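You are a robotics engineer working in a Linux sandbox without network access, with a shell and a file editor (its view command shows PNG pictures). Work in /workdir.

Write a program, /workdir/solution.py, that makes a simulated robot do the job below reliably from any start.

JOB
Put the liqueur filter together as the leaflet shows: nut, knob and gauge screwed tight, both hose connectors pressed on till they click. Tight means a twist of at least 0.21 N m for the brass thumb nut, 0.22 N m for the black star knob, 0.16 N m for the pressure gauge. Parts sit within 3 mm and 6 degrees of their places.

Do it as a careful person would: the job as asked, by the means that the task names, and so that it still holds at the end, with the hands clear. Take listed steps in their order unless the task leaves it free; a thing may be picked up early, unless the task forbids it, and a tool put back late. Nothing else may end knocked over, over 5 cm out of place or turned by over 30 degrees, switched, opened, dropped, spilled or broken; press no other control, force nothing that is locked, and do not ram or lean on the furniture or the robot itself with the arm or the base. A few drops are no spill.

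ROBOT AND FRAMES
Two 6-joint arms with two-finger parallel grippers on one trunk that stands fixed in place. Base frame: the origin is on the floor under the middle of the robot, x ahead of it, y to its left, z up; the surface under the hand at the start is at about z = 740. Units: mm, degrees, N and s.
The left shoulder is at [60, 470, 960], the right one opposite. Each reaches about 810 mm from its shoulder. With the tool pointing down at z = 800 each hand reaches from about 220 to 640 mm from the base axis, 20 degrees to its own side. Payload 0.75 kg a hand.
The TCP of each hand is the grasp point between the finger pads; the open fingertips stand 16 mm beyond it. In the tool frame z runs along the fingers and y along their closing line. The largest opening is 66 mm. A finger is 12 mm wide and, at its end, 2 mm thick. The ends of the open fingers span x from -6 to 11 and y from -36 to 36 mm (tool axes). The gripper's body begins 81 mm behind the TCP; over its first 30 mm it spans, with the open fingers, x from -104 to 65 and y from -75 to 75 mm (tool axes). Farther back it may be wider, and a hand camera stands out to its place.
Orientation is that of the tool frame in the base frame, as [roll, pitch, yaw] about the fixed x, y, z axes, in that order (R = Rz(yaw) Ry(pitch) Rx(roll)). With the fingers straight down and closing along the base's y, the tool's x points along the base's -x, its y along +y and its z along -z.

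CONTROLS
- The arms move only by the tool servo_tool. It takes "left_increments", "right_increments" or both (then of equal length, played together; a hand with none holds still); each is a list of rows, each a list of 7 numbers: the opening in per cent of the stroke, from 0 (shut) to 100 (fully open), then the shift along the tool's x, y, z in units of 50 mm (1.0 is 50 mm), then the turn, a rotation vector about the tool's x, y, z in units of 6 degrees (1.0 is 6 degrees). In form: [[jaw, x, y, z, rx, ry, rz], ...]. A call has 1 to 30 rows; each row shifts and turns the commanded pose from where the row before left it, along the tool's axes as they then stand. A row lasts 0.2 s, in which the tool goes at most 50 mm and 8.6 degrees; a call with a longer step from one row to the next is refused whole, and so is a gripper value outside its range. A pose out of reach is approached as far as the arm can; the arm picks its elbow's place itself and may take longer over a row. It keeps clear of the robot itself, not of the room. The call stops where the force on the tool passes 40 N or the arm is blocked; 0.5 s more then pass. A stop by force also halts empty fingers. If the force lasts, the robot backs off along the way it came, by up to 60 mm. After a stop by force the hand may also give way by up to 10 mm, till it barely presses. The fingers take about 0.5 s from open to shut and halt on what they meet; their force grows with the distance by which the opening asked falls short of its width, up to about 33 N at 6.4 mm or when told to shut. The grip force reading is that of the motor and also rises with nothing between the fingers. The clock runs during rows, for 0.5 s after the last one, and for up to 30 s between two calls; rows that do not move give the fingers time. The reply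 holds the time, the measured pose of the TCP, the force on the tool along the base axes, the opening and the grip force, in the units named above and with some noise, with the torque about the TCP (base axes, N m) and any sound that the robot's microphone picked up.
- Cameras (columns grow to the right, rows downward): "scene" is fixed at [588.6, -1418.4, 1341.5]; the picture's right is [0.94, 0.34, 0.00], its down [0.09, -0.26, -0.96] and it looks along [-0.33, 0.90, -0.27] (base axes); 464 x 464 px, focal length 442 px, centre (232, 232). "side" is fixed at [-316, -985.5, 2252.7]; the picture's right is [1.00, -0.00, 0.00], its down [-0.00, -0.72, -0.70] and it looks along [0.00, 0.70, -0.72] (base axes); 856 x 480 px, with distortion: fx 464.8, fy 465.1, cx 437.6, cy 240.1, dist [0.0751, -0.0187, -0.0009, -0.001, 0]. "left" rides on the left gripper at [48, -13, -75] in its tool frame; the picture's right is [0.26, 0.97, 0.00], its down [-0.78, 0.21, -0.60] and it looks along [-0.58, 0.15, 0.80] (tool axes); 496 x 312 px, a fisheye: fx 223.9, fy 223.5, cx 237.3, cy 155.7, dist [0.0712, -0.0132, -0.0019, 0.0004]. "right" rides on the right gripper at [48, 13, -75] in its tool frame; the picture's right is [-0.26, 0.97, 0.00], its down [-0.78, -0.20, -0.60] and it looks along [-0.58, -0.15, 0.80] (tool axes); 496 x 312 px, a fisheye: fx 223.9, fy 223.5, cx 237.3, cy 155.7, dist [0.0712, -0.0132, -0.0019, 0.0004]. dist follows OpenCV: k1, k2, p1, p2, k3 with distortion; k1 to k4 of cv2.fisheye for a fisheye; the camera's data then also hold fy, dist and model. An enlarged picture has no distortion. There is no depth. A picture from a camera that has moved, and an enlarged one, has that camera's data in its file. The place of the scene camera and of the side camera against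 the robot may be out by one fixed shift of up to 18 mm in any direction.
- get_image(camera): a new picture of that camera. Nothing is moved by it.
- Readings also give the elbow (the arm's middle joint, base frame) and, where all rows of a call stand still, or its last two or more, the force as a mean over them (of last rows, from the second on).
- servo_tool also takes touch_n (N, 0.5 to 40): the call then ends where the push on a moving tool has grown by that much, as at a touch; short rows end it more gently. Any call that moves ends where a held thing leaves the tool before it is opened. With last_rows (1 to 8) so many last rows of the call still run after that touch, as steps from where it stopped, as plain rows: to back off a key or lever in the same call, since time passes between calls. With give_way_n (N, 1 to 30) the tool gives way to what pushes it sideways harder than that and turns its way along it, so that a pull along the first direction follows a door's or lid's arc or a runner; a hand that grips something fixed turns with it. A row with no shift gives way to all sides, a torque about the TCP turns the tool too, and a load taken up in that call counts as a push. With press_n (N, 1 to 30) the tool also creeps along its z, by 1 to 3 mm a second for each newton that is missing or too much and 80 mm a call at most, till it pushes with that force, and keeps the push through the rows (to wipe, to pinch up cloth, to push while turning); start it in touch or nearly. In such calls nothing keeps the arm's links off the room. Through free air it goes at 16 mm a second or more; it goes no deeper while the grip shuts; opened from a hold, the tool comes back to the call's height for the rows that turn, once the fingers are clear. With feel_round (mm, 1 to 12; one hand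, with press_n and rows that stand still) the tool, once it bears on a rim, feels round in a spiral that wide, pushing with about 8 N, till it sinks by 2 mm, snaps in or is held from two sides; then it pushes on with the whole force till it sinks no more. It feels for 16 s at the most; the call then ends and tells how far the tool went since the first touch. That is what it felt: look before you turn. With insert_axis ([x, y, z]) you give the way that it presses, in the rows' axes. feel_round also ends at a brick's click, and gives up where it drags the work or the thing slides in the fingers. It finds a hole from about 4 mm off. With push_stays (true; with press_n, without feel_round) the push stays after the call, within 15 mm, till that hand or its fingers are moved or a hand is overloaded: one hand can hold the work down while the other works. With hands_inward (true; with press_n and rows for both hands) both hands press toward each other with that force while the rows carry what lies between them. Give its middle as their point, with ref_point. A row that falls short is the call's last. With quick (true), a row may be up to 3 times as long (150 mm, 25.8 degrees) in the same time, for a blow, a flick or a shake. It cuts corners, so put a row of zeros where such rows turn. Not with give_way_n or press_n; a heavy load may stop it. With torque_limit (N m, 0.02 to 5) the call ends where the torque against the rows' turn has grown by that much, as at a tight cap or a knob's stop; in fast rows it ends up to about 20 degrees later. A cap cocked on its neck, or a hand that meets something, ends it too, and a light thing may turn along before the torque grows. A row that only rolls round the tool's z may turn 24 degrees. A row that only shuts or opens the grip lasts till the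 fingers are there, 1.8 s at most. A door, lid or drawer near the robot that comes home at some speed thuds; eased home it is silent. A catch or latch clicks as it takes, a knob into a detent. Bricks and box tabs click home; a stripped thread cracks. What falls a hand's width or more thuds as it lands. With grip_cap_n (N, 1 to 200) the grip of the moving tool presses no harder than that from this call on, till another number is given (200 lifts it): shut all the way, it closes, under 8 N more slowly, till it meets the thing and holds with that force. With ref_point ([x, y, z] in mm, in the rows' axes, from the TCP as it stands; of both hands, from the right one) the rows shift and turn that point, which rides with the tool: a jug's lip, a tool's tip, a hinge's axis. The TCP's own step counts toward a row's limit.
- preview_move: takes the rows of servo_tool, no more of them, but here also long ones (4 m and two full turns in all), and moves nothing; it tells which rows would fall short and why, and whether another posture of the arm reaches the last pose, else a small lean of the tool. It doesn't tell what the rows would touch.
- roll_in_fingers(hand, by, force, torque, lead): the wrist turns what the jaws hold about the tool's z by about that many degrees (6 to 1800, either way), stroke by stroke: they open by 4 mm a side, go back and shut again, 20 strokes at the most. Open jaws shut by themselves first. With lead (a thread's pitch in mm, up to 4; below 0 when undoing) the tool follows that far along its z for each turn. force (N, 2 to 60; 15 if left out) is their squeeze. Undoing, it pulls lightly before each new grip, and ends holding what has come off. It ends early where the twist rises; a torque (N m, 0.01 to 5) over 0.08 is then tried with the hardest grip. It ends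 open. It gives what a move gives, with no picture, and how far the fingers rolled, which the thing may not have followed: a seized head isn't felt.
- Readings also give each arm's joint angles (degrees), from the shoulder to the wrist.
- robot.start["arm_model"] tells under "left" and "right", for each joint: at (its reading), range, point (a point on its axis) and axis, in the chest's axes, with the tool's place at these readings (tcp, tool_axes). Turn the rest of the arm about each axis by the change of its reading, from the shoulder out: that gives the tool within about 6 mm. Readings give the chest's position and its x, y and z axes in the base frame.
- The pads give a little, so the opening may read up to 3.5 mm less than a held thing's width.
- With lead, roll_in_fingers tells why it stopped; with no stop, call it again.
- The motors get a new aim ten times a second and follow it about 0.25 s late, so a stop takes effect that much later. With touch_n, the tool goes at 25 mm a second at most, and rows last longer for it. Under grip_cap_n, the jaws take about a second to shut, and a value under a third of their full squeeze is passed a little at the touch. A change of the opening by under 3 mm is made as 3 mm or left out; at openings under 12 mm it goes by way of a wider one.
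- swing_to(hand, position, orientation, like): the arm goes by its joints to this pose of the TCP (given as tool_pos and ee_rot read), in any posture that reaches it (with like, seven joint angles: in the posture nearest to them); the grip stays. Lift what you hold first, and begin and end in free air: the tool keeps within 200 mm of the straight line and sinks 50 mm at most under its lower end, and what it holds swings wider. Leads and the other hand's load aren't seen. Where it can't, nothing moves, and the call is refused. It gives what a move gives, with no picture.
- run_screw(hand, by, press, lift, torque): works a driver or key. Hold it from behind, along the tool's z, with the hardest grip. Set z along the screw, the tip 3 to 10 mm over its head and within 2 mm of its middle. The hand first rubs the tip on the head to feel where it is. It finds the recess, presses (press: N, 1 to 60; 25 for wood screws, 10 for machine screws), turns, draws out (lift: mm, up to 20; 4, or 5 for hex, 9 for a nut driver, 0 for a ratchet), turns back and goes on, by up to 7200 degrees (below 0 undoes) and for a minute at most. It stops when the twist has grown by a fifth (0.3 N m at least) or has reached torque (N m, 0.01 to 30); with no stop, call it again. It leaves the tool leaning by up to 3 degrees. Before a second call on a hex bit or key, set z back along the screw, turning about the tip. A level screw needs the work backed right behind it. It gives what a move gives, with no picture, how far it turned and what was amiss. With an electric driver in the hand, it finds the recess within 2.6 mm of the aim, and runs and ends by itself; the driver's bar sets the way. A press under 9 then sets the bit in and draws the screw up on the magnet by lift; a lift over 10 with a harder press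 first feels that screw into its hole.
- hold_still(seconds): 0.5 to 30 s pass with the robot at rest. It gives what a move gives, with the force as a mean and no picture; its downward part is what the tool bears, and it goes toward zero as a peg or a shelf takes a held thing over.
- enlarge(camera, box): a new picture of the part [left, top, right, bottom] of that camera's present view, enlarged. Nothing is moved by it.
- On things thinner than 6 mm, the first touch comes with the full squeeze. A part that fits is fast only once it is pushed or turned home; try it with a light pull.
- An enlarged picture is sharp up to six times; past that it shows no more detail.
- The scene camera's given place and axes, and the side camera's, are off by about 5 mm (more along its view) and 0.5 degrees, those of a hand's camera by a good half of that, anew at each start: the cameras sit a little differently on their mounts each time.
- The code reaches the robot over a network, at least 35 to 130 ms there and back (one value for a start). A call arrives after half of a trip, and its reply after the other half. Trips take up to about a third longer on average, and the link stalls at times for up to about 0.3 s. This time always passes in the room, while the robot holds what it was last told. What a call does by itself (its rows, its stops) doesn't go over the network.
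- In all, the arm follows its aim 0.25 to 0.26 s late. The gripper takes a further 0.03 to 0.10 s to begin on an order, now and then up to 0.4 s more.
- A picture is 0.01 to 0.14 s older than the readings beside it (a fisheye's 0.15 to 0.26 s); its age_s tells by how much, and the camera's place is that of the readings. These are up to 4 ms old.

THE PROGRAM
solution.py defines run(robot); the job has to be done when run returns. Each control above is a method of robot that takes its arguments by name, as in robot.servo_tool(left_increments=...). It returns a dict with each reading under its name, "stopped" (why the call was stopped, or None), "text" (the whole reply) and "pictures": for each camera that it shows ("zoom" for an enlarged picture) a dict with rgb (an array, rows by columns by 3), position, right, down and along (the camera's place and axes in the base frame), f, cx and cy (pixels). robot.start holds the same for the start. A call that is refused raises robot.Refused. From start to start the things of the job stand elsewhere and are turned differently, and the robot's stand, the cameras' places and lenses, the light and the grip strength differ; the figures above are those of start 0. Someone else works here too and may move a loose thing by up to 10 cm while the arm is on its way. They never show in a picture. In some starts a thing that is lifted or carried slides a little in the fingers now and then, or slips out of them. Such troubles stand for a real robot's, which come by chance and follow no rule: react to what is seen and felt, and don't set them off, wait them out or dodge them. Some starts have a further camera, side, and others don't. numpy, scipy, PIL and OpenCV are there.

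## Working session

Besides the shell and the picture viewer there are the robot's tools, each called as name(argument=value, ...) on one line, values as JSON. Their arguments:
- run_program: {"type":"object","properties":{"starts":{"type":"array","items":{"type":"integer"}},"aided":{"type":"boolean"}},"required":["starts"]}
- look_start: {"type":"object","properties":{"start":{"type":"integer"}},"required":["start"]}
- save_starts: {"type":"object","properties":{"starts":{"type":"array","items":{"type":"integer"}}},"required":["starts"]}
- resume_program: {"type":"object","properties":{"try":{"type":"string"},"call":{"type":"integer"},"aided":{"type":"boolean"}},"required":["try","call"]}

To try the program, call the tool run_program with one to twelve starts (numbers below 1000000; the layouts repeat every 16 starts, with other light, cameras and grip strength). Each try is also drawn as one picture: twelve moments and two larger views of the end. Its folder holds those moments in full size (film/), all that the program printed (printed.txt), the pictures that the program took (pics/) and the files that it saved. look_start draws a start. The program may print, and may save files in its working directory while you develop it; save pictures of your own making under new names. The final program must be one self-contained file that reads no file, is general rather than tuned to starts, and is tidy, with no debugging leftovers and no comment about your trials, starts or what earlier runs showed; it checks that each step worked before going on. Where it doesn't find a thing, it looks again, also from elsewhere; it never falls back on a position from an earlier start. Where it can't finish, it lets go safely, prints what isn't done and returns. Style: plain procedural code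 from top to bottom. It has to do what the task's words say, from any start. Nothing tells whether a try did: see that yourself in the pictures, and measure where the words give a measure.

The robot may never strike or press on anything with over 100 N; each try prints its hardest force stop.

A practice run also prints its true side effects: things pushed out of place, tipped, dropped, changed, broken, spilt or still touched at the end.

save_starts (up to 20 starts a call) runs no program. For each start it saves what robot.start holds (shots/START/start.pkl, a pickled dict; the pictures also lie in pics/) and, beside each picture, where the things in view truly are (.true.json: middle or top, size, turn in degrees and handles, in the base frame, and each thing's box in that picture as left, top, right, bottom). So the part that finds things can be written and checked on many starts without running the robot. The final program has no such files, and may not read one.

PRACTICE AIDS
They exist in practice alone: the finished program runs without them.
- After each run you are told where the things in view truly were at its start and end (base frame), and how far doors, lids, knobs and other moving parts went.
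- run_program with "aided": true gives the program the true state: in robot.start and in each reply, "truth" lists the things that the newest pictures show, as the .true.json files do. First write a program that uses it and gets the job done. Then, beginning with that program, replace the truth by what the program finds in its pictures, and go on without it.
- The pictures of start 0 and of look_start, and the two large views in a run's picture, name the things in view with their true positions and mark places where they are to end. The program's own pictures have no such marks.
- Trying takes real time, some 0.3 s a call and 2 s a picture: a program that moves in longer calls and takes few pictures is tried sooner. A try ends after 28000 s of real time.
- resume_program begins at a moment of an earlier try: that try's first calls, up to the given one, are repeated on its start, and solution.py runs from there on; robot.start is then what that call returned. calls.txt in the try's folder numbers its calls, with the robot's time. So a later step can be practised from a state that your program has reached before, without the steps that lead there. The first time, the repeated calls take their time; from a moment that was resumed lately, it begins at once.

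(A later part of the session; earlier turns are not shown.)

run_program(starts=[63,65,66,112,93,119,131,68,70,74,75,78], aided=true)

```text
start 63: the program ran to its end; ended at 1671 s after 1158 calls; force stops 0; side effects: none; picture: runs/035_start63/film.png
truly, at the start (base frame, mm): filter base middle [348.0, -27.0, 819.0], turned 177.0 degrees; red seal ring middle [278.0, 222.0, 749.0], turned -96.0 degrees; blue spacer disc middle [411.0, 313.0, 754.0], turned 125.0 degrees; brown filter pad middle [430.0, 154.0, 754.0], turned -11.0 degrees; blue spacer disc middle [540.0, 101.0, 754.0], turned 17.0 degrees; yellow filter pad middle [510.0, 215.0, 754.0], turned -90.0 degrees; blue spacer disc middle [428.0, 215.0, 754.0], turned -90.0 degrees; white filter pad middle [542.0, 276.0, 754.0], turned -3.0 degrees; blue spacer disc middle [346.0, 135.0, 754.0], turned -90.0 degrees; clear filter bell middle [518.0, -191.0, 804.0], turned -71.0 degrees; brass thumb nut middle [381.0, -220.0, 755.0], turned 114.0 degrees; black star knob middle [483.0, -416.0, 750.0], turned -89.0 degrees; pressure gauge middle [313.0, -250.0, 765.0], turned -7.0 degrees; red hose connector middle [329.0, -172.0, 751.0], turned 103.0 degrees; blue hose connector middle [307.0, -305.0, 760.0], turned 19.0 degrees; fittings board middle [428.0, -275.0, 749.0], turned -90.0 degrees
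truly, at the end (base frame, mm): filter base middle [348.0, -27.0, 819.0], turned 178.0 degrees; red seal ring middle [348.0, -28.0, 770.0], turned -39.0 degrees; blue spacer disc middle [348.0, -28.0, 817.0], turned 80.0 degrees; brown filter pad middle [348.0, -27.0, 787.0], turned -50.0 degrees; blue spacer disc middle [348.0, -28.0, 797.0], turned -28.0 degrees; yellow filter pad middle [348.0, -28.0, 807.0], turned -83.0 degrees; blue spacer disc middle [348.0, -28.0, 777.0], turned -60.0 degrees; white filter pad middle [347.0, -28.0, 827.0], turned -19.0 degrees; blue spacer disc middle [347.0, -27.0, 837.0], turned -72.0 degrees; clear filter bell middle [347.0, -27.0, 829.0], turned 175.0 degrees; brass thumb nut middle [348.0, -27.0, 848.0], turned 134.0 degrees; black star knob middle [348.0, -27.0, 895.0], turned 3.0 degrees; pressure gauge middle [281.0, -57.0, 782.0], turned 95.0 degrees; red hose connector middle [415.0, -2.0, 789.0], turned 26.0 degrees; blue hose connector middle [283.0, 3.0, 789.0], turned 174.0 degrees; fittings board middle [428.0, -275.0, 749.0], turned -90.0 degrees

start 65: the program ran to its end; ended at 1735 s after 1102 calls; force stops 0; side effects: none; picture: runs/035_start65/film.png
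truly, at the start (base frame, mm): filter base middle [426.0, -145.0, 819.0], turned 33.0 degrees; red seal ring middle [396.0, 115.0, 753.0], turned -90.0 degrees; blue spacer disc middle [519.0, 185.0, 754.0], turned 167.0 degrees; brown filter pad middle [478.0, 35.0, 754.0], turned -90.0 degrees; blue spacer disc middle [547.0, 10.0, 754.0], turned -62.0 degrees; yellow filter pad middle [538.0, 118.0, 754.0], turned -2.0 degrees; blue spacer disc middle [478.0, 115.0, 754.0], turned -90.0 degrees; white filter pad middle [539.0, 280.0, 745.0], turned -28.0 degrees; blue spacer disc middle [379.0, 0.0, 754.0], turned -57.0 degrees; clear filter bell middle [529.0, -371.0, 804.0], turned -44.0 degrees; brass thumb nut middle [342.0, -356.0, 752.0], turned -83.0 degrees; black star knob middle [429.0, -508.0, 750.0], turned 62.0 degrees; pressure gauge middle [413.0, -265.0, 760.0], turned -179.0 degrees; red hose connector middle [424.0, -388.0, 760.0], turned -38.0 degrees; blue hose connector middle [474.0, -235.0, 751.0], turned -66.0 degrees; disc board middle [478.0, 115.0, 744.0], turned -90.0 degrees
truly, at the end (base frame, mm): filter base middle [426.0, -144.0, 819.0], turned 33.0 degrees; red seal ring middle [425.0, -145.0, 770.0], turned -175.0 degrees; blue spacer disc middle [426.0, -145.0, 837.0], turned -145.0 degrees; brown filter pad middle [426.0, -144.0, 787.0], turned -99.0 degrees; blue spacer disc middle [425.0, -144.0, 777.0], turned -113.0 degrees; yellow filter pad middle [425.0, -144.0, 807.0], turned 47.0 degrees; blue spacer disc middle [425.0, -145.0, 817.0], turned -73.0 degrees; white filter pad middle [426.0, -144.0, 827.0], turned -26.0 degrees; blue spacer disc middle [425.0, -144.0, 797.0], turned -10.0 degrees; clear filter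 bell middle [426.0, -144.0, 829.0], turned -104.0 degrees; brass thumb nut middle [426.0, -144.0, 848.0], turned 168.0 degrees; black star knob middle [426.0, -144.0, 895.0], turned 144.0 degrees; pressure gauge middle [463.0, -82.0, 782.0], turned 48.0 degrees; red hose connector middle [385.0, -204.0, 789.0], turned -17.0 degrees; blue hose connector middle [496.0, -132.0, 789.0], turned -96.0 degrees; fittings board middle [478.0, -375.0, 749.0], turned -90.0 degrees

start 66: the program ran to its end; ended at 1728 s after 1226 calls; force stops 0; side effects: none; picture: runs/035_start66/film.png
truly, at the start (base frame, mm): filter base middle [404.0, 88.0, 819.0], turned -77.0 degrees; red seal ring middle [396.0, 365.0, 753.0], turned -90.0 degrees; blue spacer disc middle [512.0, 540.0, 745.0], turned -38.0 degrees; brown filter pad middle [485.0, 241.0, 753.0], turned 53.0 degrees; blue spacer disc middle [562.0, 266.0, 754.0], turned -90.0 degrees; yellow filter pad middle [569.0, 362.0, 754.0], turned -45.0 degrees; blue spacer disc middle [478.0, 365.0, 754.0], turned -90.0 degrees; white filter pad middle [419.0, 512.0, 745.0], turned 92.0 degrees; blue spacer disc middle [346.0, 240.0, 751.0], turned -121.0 degrees; clear filter bell middle [560.0, -94.0, 804.0], turned -91.0 degrees; brass thumb nut middle [343.0, -61.0, 752.0], turned -144.0 degrees; black star knob middle [487.0, -199.0, 759.0], turned 31.0 degrees; pressure gauge middle [431.0, -117.0, 765.0], turned -18.0 degrees; red hose connector middle [470.0, -64.0, 760.0], turned -80.0 degrees; blue hose connector middle [380.0, -121.0, 760.0], turned 175.0 degrees; fittings board middle [478.0, -133.0, 749.0], turned -91.0 degrees
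truly, at the end (base frame, mm): filter base middle [404.0, 86.0, 819.0], turned -78.0 degrees; red seal ring middle [403.0, 86.0, 770.0], turned -90.0 degrees; blue spacer disc middle [405.0, 86.0, 777.0], turned -98.0 degrees; brown filter pad middle [403.0, 87.0, 787.0], turned -122.0 degrees; blue spacer disc middle [404.0, 86.0, 797.0], turned 121.0 degrees; yellow filter pad middle [405.0, 86.0, 807.0], turned -77.0 degrees; blue spacer disc middle [404.0, 86.0, 817.0], turned -134.0 degrees; white filter pad middle [404.0, 87.0, 827.0], turned -29.0 degrees; blue spacer disc middle [404.0, 87.0, 837.0], turned -78.0 degrees; clear filter bell middle [405.0, 86.0, 829.0], turned -55.0 degrees; brass thumb nut middle [404.0, 86.0, 848.0], turned 0.0 degrees; black star knob middle [404.0, 86.0, 895.0], turned -76.0 degrees; pressure gauge middle [449.0, 28.0, 782.0], turned 44.0 degrees; red hose connector middle [363.0, 145.0, 789.0], turned -128.0 degrees; blue hose connector middle [390.0, 16.0, 789.0], turned 159.0 degrees; disc board middle [481.0, 363.0, 744.0], turned -90.0 degrees

start 112: the program ran to its end; ended at 1572 s after 1022 calls; force stops 0; side effects: none; picture: runs/035_start112/film.png
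truly, at the start (base frame, mm): filter base middle [442.0, 110.0, 819.0], turned -10.0 degrees; red seal ring middle [324.0, 448.0, 748.0], turned 87.0 degrees; blue spacer disc middle [445.0, 523.0, 745.0], turned 116.0 degrees; brown filter pad middle [481.0, 295.0, 754.0], turned -131.0 degrees; blue spacer disc middle [608.0, 257.0, 752.0], turned -98.0 degrees; yellow filter pad middle [560.0, 365.0, 754.0], turned -90.0 degrees; blue spacer disc middle [502.0, 365.0, 754.0], turned -94.0 degrees; white filter pad middle [432.0, 449.0, 754.0], turned -176.0 degrees; blue spacer disc middle [404.0, 347.0, 754.0], turned 118.0 degrees; clear filter bell middle [553.0, -46.0, 804.0], turned 84.0 degrees; brass thumb nut middle [345.0, -177.0, 752.0], turned -72.0 degrees; black star knob middle [415.0, -275.0, 750.0], turned -96.0 degrees; pressure gauge middle [462.0, -86.0, 765.0], turned -40.0 degrees; red hose connector middle [415.0, -155.0, 760.0], turned 19.0 degrees; blue hose connector middle [558.0, -124.0, 760.0], turned -167.0 degrees; fittings board middle [478.0, -125.0, 749.0], turned -90.0 degrees
truly, at the end (base frame, mm): filter base middle [443.0, 110.0, 819.0], turned -10.0 degrees; red seal ring middle [443.0, 110.0, 770.0], turned -29.0 degrees; blue spacer disc middle [442.0, 111.0, 837.0], turned -9.0 degrees; brown filter pad middle [443.0, 110.0, 787.0], turned -134.0 degrees; blue spacer disc middle [442.0, 111.0, 797.0], turned -165.0 degrees; yellow filter pad middle [442.0, 111.0, 807.0], turned -91.0 degrees; blue spacer disc middle [443.0, 110.0, 777.0], turned -178.0 degrees; white filter pad middle [442.0, 110.0, 827.0], turned 143.0 degrees; blue spacer disc middle [442.0, 111.0, 817.0], turned 168.0 degrees; clear filter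 bell middle [443.0, 110.0, 829.0], turned 134.0 degrees; brass thumb nut middle [443.0, 110.0, 848.0], turned 144.0 degrees; black star knob middle [443.0, 110.0, 895.0], turned 156.0 degrees; pressure gauge middle [513.0, 131.0, 782.0], turned -95.0 degrees; red hose connector middle [373.0, 94.0, 789.0], turned -64.0 degrees; blue hose connector middle [503.0, 72.0, 789.0], turned -88.0 degrees; disc board middle [478.0, 365.0, 744.0], turned -90.0 degrees

start 93: the program ran to its end; ended at 1368 s after 912 calls; force stops 0; side effects: none; picture: runs/035_start93/film.png
truly, at the start (base frame, mm): filter base middle [376.0, 6.0, 819.0], turned 155.0 degrees; red seal ring middle [310.0, 272.0, 753.0], turned -151.0 degrees; blue spacer disc middle [420.0, 441.0, 745.0], turned -112.0 degrees; brown filter pad middle [466.0, 159.0, 754.0], turned 64.0 degrees; blue spacer disc middle [544.0, 157.0, 754.0], turned -111.0 degrees; yellow filter pad middle [321.0, 385.0, 754.0], turned 135.0 degrees; blue spacer disc middle [430.0, 269.0, 754.0], turned -91.0 degrees; white filter pad middle [427.0, 329.0, 754.0], turned -83.0 degrees; blue spacer disc middle [350.0, 147.0, 753.0], turned 164.0 degrees; clear filter bell middle [444.0, -162.0, 804.0], turned 86.0 degrees; brass thumb nut middle [298.0, -236.0, 753.0], turned -21.0 degrees; black star knob middle [446.0, -378.0, 750.0], turned 94.0 degrees; pressure gauge middle [465.0, -241.0, 765.0], turned -27.0 degrees; red hose connector middle [406.0, -221.0, 760.0], turned 114.0 degrees; blue hose connector middle [376.0, -171.0, 760.0], turned 132.0 degrees; fittings board middle [428.0, -225.0, 749.0], turned -90.0 degrees
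truly, at the end (base frame, mm): filter base middle [375.0, 7.0, 819.0], turned 155.0 degrees; red seal ring middle [375.0, 7.0, 770.0], turned 127.0 degrees; blue spacer disc middle [375.0, 6.0, 797.0], turned -136.0 degrees; brown filter pad middle [374.0, 7.0, 787.0], turned 44.0 degrees; blue spacer disc middle [375.0, 7.0, 837.0], turned -43.0 degrees; yellow filter pad middle [375.0, 6.0, 807.0], turned 80.0 degrees; blue spacer disc middle [376.0, 7.0, 817.0], turned -1.0 degrees; white filter pad middle [376.0, 6.0, 827.0], turned -170.0 degrees; blue spacer disc middle [376.0, 6.0, 777.0], turned -142.0 degrees; clear filter bell middle [376.0, 7.0, 829.0], turned 91.0 degrees; brass thumb nut middle [375.0, 7.0, 848.0], turned 145.0 degrees; black star knob middle [375.0, 7.0, 895.0], turned -46.0 degrees; pressure gauge middle [302.0, 6.0, 782.0], turned 179.0 degrees; red hose connector middle [447.0, 4.0, 789.0], turned -65.0 degrees; blue hose connector middle [327.0, 60.0, 789.0], turned 174.0 degrees; disc board middle [430.0, 269.0, 744.0], turned -91.0 degrees

start 119: the program ran to its end; ended at 1716 s after 1063 calls; force stops 0; side effects: none; picture: runs/035_start119/film.png
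truly, at the start (base frame, mm): filter base middle [374.0, 16.0, 819.0], turned 63.0 degrees; red seal ring middle [368.0, 318.0, 753.0], turned 92.0 degrees; blue spacer disc middle [450.0, 445.0, 745.0], turned 85.0 degrees; brown filter pad middle [492.0, 241.0, 754.0], turned -63.0 degrees; blue spacer disc middle [575.0, 137.0, 752.0], turned -38.0 degrees; yellow filter pad middle [562.0, 291.0, 754.0], turned -75.0 degrees; blue spacer disc middle [343.0, 415.0, 745.0], turned -116.0 degrees; white filter pad middle [566.0, 374.0, 754.0], turned -107.0 degrees; blue spacer disc middle [401.0, 226.0, 754.0], turned -73.0 degrees; clear filter bell middle [575.0, -187.0, 804.0], turned -84.0 degrees; brass thumb nut middle [348.0, -299.0, 753.0], turned 105.0 degrees; black star knob middle [451.0, -354.0, 750.0], turned 154.0 degrees; pressure gauge middle [490.0, -259.0, 765.0], turned 110.0 degrees; red hose connector middle [386.0, -159.0, 760.0], turned -66.0 degrees; blue hose connector middle [432.0, -134.0, 753.0], turned -178.0 degrees; fittings board middle [478.0, -225.0, 749.0], turned -90.0 degrees
truly, at the end (base frame, mm): filter base middle [373.0, 16.0, 819.0], turned 63.0 degrees; red seal ring middle [374.0, 17.0, 770.0], turned 89.0 degrees; blue spacer disc middle [373.0, 16.0, 777.0], turned -88.0 degrees; brown filter pad middle [373.0, 17.0, 787.0], turned -44.0 degrees; blue spacer disc middle [373.0, 16.0, 837.0], turned 18.0 degrees; yellow filter pad middle [374.0, 17.0, 807.0], turned -168.0 degrees; blue spacer disc middle [374.0, 17.0, 817.0], turned 169.0 degrees; white filter pad middle [374.0, 17.0, 827.0], turned 97.0 degrees; blue spacer disc middle [373.0, 16.0, 797.0], turned -85.0 degrees; clear filter bell middle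 [373.0, 16.0, 829.0], turned -51.0 degrees; brass thumb nut middle [373.0, 16.0, 848.0], turned -7.0 degrees; black star knob middle [373.0, 16.0, 895.0], turned -154.0 degrees; pressure gauge middle [375.0, 90.0, 782.0], turned -167.0 degrees; red hose connector middle [368.0, -55.0, 789.0], turned -21.0 degrees; blue hose connector middle [428.0, 63.0, 789.0], turned 52.0 degrees; disc board middle [478.0, 265.0, 744.0], turned -90.0 degrees

start 131: the program ran to its end; ended at 2276 s after 1798 calls; force stops 0; side effects: none; picture: runs/035_start131/film.png
truly, at the start (base frame, mm): filter base middle [469.0, -63.0, 819.0], turned 11.0 degrees; red seal ring middle [446.0, 215.0, 753.0], turned -90.0 degrees; blue spacer disc middle [534.0, 373.0, 745.0], turned 60.0 degrees; brown filter pad middle [535.0, 97.0, 754.0], turned -1.0 degrees; blue spacer disc middle [631.0, 108.0, 754.0], turned -132.0 degrees; yellow filter pad middle [610.0, 215.0, 754.0], turned -90.0 degrees; blue spacer disc middle [528.0, 215.0, 754.0], turned -90.0 degrees; white filter pad middle [520.0, 295.0, 754.0], turned 33.0 degrees; blue spacer disc middle [449.0, 117.0, 754.0], turned -102.0 degrees; clear filter bell middle [599.0, -240.0, 804.0], turned -89.0 degrees; brass thumb nut middle [498.0, -234.0, 755.0], turned 51.0 degrees; black star knob middle [529.0, -354.0, 759.0], turned -107.0 degrees; pressure gauge middle [601.0, -320.0, 765.0], turned -89.0 degrees; red hose connector middle [401.0, -289.0, 760.0], turned 53.0 degrees; blue hose connector middle [407.0, -339.0, 760.0], turned -41.0 degrees; disc board middle [528.0, 215.0, 744.0], turned -90.0 degrees
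truly, at the end (base frame, mm): filter base middle [474.0, -77.0, 819.0], turned 13.0 degrees; red seal ring middle [473.0, -78.0, 770.0], turned -17.0 degrees; blue spacer disc middle [474.0, -77.0, 817.0], turned -91.0 degrees; brown filter pad middle [473.0, -77.0, 787.0], turned 17.0 degrees; blue spacer disc middle [475.0, -78.0, 777.0], turned -168.0 degrees; yellow filter pad middle [474.0, -78.0, 807.0], turned -159.0 degrees; blue spacer disc middle [473.0, -78.0, 797.0], turned -148.0 degrees; white filter pad middle [473.0, -77.0, 827.0], turned -144.0 degrees; blue spacer disc middle [473.0, -78.0, 837.0], turned -144.0 degrees; clear filter bell middle [474.0, -77.0, 829.0], turned -112.0 degrees; brass thumb nut middle [474.0, -77.0, 848.0], turned -3.0 degrees; black star knob middle [474.0, -77.0, 895.0], turned -87.0 degrees; pressure gauge middle [531.0, -32.0, 782.0], turned -178.0 degrees; red hose connector middle [416.0, -119.0, 789.0], turned 137.0 degrees; blue hose connector middle [544.0, -90.0, 789.0], turned -71.0 degrees; fittings board middle [518.0, -282.0, 749.0], turned -89.0 degrees

start 68: the program ran to its end; ended at 1731 s after 1191 calls; force stops 1, the hardest at 40 N; side effects: none; picture: runs/035_start68/film.png
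truly, at the start (base frame, mm): filter base middle [451.0, -35.0, 819.0], turned -100.0 degrees; red seal ring middle [380.0, 208.0, 753.0], turned -91.0 degrees; blue spacer disc middle [525.0, 344.0, 751.0], turned -57.0 degrees; brown filter pad middle [470.0, 112.0, 754.0], turned 151.0 degrees; blue spacer disc middle [608.0, 109.0, 752.0], turned 132.0 degrees; yellow filter pad middle [531.0, 211.0, 754.0], turned -92.0 degrees; blue spacer disc middle [453.0, 211.0, 754.0], turned -15.0 degrees; white filter pad middle [424.0, 391.0, 745.0], turned 72.0 degrees; blue spacer disc middle [372.0, 119.0, 754.0], turned -155.0 degrees; clear filter bell middle [545.0, -86.0, 768.0], turned -27.0 degrees; brass thumb nut middle [369.0, -218.0, 755.0], turned 179.0 degrees; black star knob middle [402.0, -370.0, 755.0], turned 62.0 degrees; pressure gauge middle [592.0, -343.0, 765.0], turned 2.0 degrees; red hose connector middle [455.0, -285.0, 760.0], turned -23.0 degrees; blue hose connector middle [403.0, -266.0, 760.0], turned 94.0 degrees; fittings board middle [478.0, -275.0, 749.0], turned -90.0 degrees
truly, at the end (base frame, mm): filter base middle [437.0, -40.0, 819.0], turned -98.0 degrees; red seal ring middle [436.0, -40.0, 770.0], turned 68.0 degrees; blue spacer disc middle [438.0, -40.0, 797.0], turned 159.0 degrees; brown filter pad middle [438.0, -40.0, 787.0], turned 108.0 degrees; blue spacer disc middle [437.0, -40.0, 777.0], turned 74.0 degrees; yellow filter pad middle [436.0, -40.0, 807.0], turned -141.0 degrees; blue spacer disc middle [436.0, -40.0, 817.0], turned 14.0 degrees; white filter pad middle [436.0, -40.0, 827.0], turned 107.0 degrees; blue spacer disc middle [436.0, -40.0, 837.0], turned -146.0 degrees; clear filter bell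 middle [437.0, -39.0, 829.0], turned -102.0 degrees; brass thumb nut middle [437.0, -40.0, 848.0], turned -96.0 degrees; black star knob middle [437.0, -40.0, 895.0], turned -111.0 degrees; pressure gauge middle [459.0, -110.0, 782.0], turned 63.0 degrees; red hose connector middle [419.0, 30.0, 789.0], turned -172.0 degrees; blue hose connector middle [399.0, -101.0, 789.0], turned 116.0 degrees; fittings board middle [478.0, -275.0, 749.0], turned -90.0 degrees

start 70: the program ran to its end; ended at 1683 s after 1206 calls; force stops 0; side effects: none; picture: runs/035_start70/film.png
truly, at the start (base frame, mm): filter base middle [399.0, -15.0, 819.0], turned 1.0 degrees; red seal ring middle [349.0, 300.0, 752.0], turned -85.0 degrees; blue spacer disc middle [404.0, 442.0, 745.0], turned 136.0 degrees; brown filter pad middle [488.0, 199.0, 754.0], turned -17.0 degrees; blue spacer disc middle [555.0, 213.0, 754.0], turned -4.0 degrees; yellow filter pad middle [575.0, 284.0, 754.0], turned 132.0 degrees; blue spacer disc middle [494.0, 289.0, 754.0], turned 92.0 degrees; white filter pad middle [509.0, 445.0, 745.0], turned -39.0 degrees; blue spacer disc middle [382.0, 178.0, 754.0], turned -25.0 degrees; clear filter bell middle [293.0, -320.0, 769.0], turned -65.0 degrees; brass thumb nut middle [592.0, -275.0, 755.0], turned 18.0 degrees; black star knob middle [453.0, -281.0, 759.0], turned -67.0 degrees; pressure gauge middle [556.0, -196.0, 765.0], turned -33.0 degrees; red hose connector middle [574.0, -133.0, 753.0], turned 140.0 degrees; blue hose connector middle [500.0, -133.0, 753.0], turned 35.0 degrees; disc board middle [478.0, 265.0, 744.0], turned -90.0 degrees
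truly, at the end (base frame, mm): filter base middle [398.0, -14.0, 819.0], turned 2.0 degrees; red seal ring middle [398.0, -14.0, 770.0], turned 9.0 degrees; blue spacer disc middle [398.0, -13.0, 777.0], turned 0.0 degrees; brown filter pad middle [398.0, -14.0, 787.0], turned 18.0 degrees; blue spacer disc middle [397.0, -14.0, 837.0], turned 49.0 degrees; yellow filter pad middle [398.0, -14.0, 807.0], turned 136.0 degrees; blue spacer disc middle [398.0, -14.0, 817.0], turned -19.0 degrees; white filter pad middle [397.0, -14.0, 827.0], turned 49.0 degrees; blue spacer disc middle [398.0, -14.0, 797.0], turned -20.0 degrees; clear filter bell middle [398.0, -15.0, 829.0], turned -23.0 degrees; brass thumb nut middle [398.0, -14.0, 848.0], turned 13.0 degrees; black star knob middle [398.0, -14.0, 895.0], turned -31.0 degrees; pressure gauge middle [462.0, 21.0, 782.0], turned 133.0 degrees; red hose connector middle [333.0, -45.0, 789.0], turned 176.0 degrees; blue hose connector middle [465.0, -39.0, 789.0], turned -133.0 degrees; disc board middle [485.0, 265.0, 744.0], turned -90.0 degrees

start 74: the program ran to its end; ended at 1844 s after 1293 calls; force stops 0; side effects: none; picture: runs/035_start74/film.png
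truly, at the start (base frame, mm): filter base middle [471.0, 82.0, 819.0], turned 179.0 degrees; red seal ring middle [371.0, 317.0, 753.0], turned -115.0 degrees; blue spacer disc middle [538.0, 377.0, 754.0], turned 175.0 degrees; brown filter pad middle [462.0, 227.0, 754.0], turned -151.0 degrees; blue spacer disc middle [600.0, 189.0, 753.0], turned -93.0 degrees; yellow filter pad middle [576.0, 313.0, 754.0], turned -91.0 degrees; blue spacer disc middle [494.0, 314.0, 754.0], turned -91.0 degrees; white filter pad middle [513.0, 468.0, 745.0], turned 54.0 degrees; blue spacer disc middle [376.0, 215.0, 754.0], turned -90.0 degrees; clear filter bell middle [520.0, -123.0, 804.0], turned 1.0 degrees; brass thumb nut middle [443.0, -151.0, 755.0], turned 20.0 degrees; black star knob middle [440.0, -311.0, 750.0], turned -58.0 degrees; pressure gauge middle [600.0, -106.0, 765.0], turned -19.0 degrees; red hose connector middle [461.0, -203.0, 760.0], turned 137.0 degrees; blue hose connector middle [309.0, -186.0, 751.0], turned -3.0 degrees; fittings board middle [478.0, -175.0, 749.0], turned -90.0 degrees
truly, at the end (base frame, mm): filter base middle [471.0, 83.0, 819.0], turned 178.0 degrees; red seal ring middle [470.0, 83.0, 770.0], turned -165.0 degrees; blue spacer disc middle [470.0, 83.0, 797.0], turned 29.0 degrees; brown filter pad middle [471.0, 82.0, 787.0], turned -110.0 degrees; blue spacer disc middle [471.0, 82.0, 837.0], turned -99.0 degrees; yellow filter pad middle [470.0, 83.0, 807.0], turned 114.0 degrees; blue spacer disc middle [471.0, 83.0, 777.0], turned 128.0 degrees; white filter pad middle [470.0, 83.0, 827.0], turned -2.0 degrees; blue spacer disc middle [471.0, 82.0, 817.0], turned 43.0 degrees; clear filter bell middle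 [472.0, 83.0, 829.0], turned 102.0 degrees; brass thumb nut middle [471.0, 83.0, 848.0], turned 86.0 degrees; black star knob middle [471.0, 83.0, 895.0], turned -128.0 degrees; pressure gauge middle [404.0, 53.0, 782.0], turned -67.0 degrees; red hose connector middle [538.0, 109.0, 789.0], turned 158.0 degrees; blue hose connector middle [405.0, 113.0, 789.0], turned 59.0 degrees; disc board middle [494.0, 314.0, 744.0], turned -91.0 degrees

start 75: the program ran to its end; ended at 2086 s after 1283 calls; force stops 0; side effects: none; picture: runs/035_start75/film.png
truly, at the start (base frame, mm): filter base middle [456.0, -16.0, 819.0], turned 174.0 degrees; red seal ring middle [388.0, 260.0, 753.0], turned 158.0 degrees; blue spacer disc middle [490.0, 388.0, 753.0], turned -140.0 degrees; brown filter pad middle [478.0, 185.0, 754.0], turned -90.0 degrees; blue spacer disc middle [596.0, 176.0, 754.0], turned -35.0 degrees; yellow filter pad middle [560.0, 265.0, 754.0], turned -90.0 degrees; blue spacer disc middle [483.0, 302.0, 754.0], turned -74.0 degrees; white filter pad middle [396.0, 345.0, 754.0], turned -90.0 degrees; blue spacer disc middle [371.0, 170.0, 754.0], turned 126.0 degrees; clear filter bell middle [588.0, -53.0, 769.0], turned 153.0 degrees; brass thumb nut middle [494.0, -171.0, 755.0], turned -81.0 degrees; black star knob middle [452.0, -290.0, 759.0], turned -134.0 degrees; pressure gauge middle [545.0, -281.0, 765.0], turned -135.0 degrees; red hose connector middle [425.0, -160.0, 760.0], turned -135.0 degrees; blue hose connector middle [369.0, -149.0, 760.0], turned -35.0 degrees; fittings board middle [478.0, -225.0, 749.0], turned -90.0 degrees
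truly, at the end (base frame, mm): filter base middle [455.0, -16.0, 819.0], turned 173.0 degrees; red seal ring middle [456.0, -16.0, 770.0], turned -130.0 degrees; blue spacer disc middle [455.0, -16.0, 817.0], turned 89.0 degrees; brown filter pad middle [455.0, -15.0, 787.0], turned -145.0 degrees; blue spacer disc middle [455.0, -16.0, 797.0], turned -8.0 degrees; yellow filter pad middle [455.0, -16.0, 807.0], turned -78.0 degrees; blue spacer disc middle [455.0, -16.0, 777.0], turned -139.0 degrees; white filter pad middle [456.0, -15.0, 827.0], turned -51.0 degrees; blue spacer disc middle [456.0, -16.0, 837.0], turned -160.0 degrees; clear filter bell middle [454.0, -16.0, 829.0], turned 65.0 degrees; brass thumb nut middle [455.0, -16.0, 848.0], turned -102.0 degrees; black star knob middle [455.0, -16.0, 895.0], turned -97.0 degrees; pressure gauge middle [386.0, -40.0, 782.0], turned -129.0 degrees; red hose connector middle [524.0, 4.0, 789.0], turned -72.0 degrees; blue hose connector middle [392.0, 21.0, 789.0], turned 161.0 degrees; disc board middle [479.0, 265.0, 744.0], turned -90.0 degrees

start 78: the program ran to its end; ended at 1721 s after 1065 calls; force stops 0; side effects: none; picture: runs/035_start78/film.png
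truly, at the start (base frame, mm): filter base middle [419.0, 33.0, 819.0], turned 167.0 degrees; red seal ring middle [396.0, 265.0, 753.0], turned -90.0 degrees; blue spacer disc middle [404.0, 342.0, 754.0], turned 130.0 degrees; brown filter pad middle [459.0, 160.0, 754.0], turned -90.0 degrees; blue spacer disc middle [587.0, 174.0, 754.0], turned 59.0 degrees; yellow filter pad middle [319.0, 380.0, 745.0], turned -180.0 degrees; blue spacer disc middle [496.0, 301.0, 754.0], turned 150.0 degrees; white filter pad middle [583.0, 441.0, 745.0], turned 38.0 degrees; blue spacer disc middle [375.0, 160.0, 754.0], turned -8.0 degrees; clear filter bell middle [624.0, -88.0, 768.0], turned 150.0 degrees; brass thumb nut middle [368.0, -229.0, 755.0], turned 92.0 degrees; black star knob middle [453.0, -292.0, 759.0], turned 135.0 degrees; pressure gauge middle [509.0, -178.0, 765.0], turned 13.0 degrees; red hose connector middle [422.0, -142.0, 760.0], turned 25.0 degrees; blue hose connector middle [374.0, -328.0, 750.0], turned -75.0 degrees; disc board middle [478.0, 265.0, 744.0], turned -90.0 degrees
truly, at the end (base frame, mm): filter base middle [415.0, 29.0, 819.0], turned 170.0 degrees; red seal ring middle [416.0, 29.0, 770.0], turned 108.0 degrees; blue spacer disc middle [416.0, 29.0, 817.0], turned 108.0 degrees; brown filter pad middle [415.0, 28.0, 787.0], turned -69.0 degrees; blue spacer disc middle [415.0, 30.0, 797.0], turned -9.0 degrees; yellow filter pad middle [416.0, 30.0, 807.0], turned -39.0 degrees; blue spacer disc middle [416.0, 29.0, 777.0], turned 149.0 degrees; white filter pad middle [416.0, 29.0, 827.0], turned -19.0 degrees; blue spacer disc middle [415.0, 29.0, 837.0], turned 12.0 degrees; clear filter bell middle [414.0,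 29.0, 829.0], turned 89.0 degrees; brass thumb nut middle [415.0, 29.0, 848.0], turned 143.0 degrees; black star knob middle [415.0, 29.0, 895.0], turned 91.0 degrees; pressure gauge middle [345.0, 9.0, 782.0], turned 91.0 degrees; red hose connector middle [485.0, 45.0, 789.0], turned -69.0 degrees; blue hose connector middle [355.0, 68.0, 789.0], turned -111.0 degrees; disc board middle [478.0, 265.0, 744.0], turned -90.0 degrees
```

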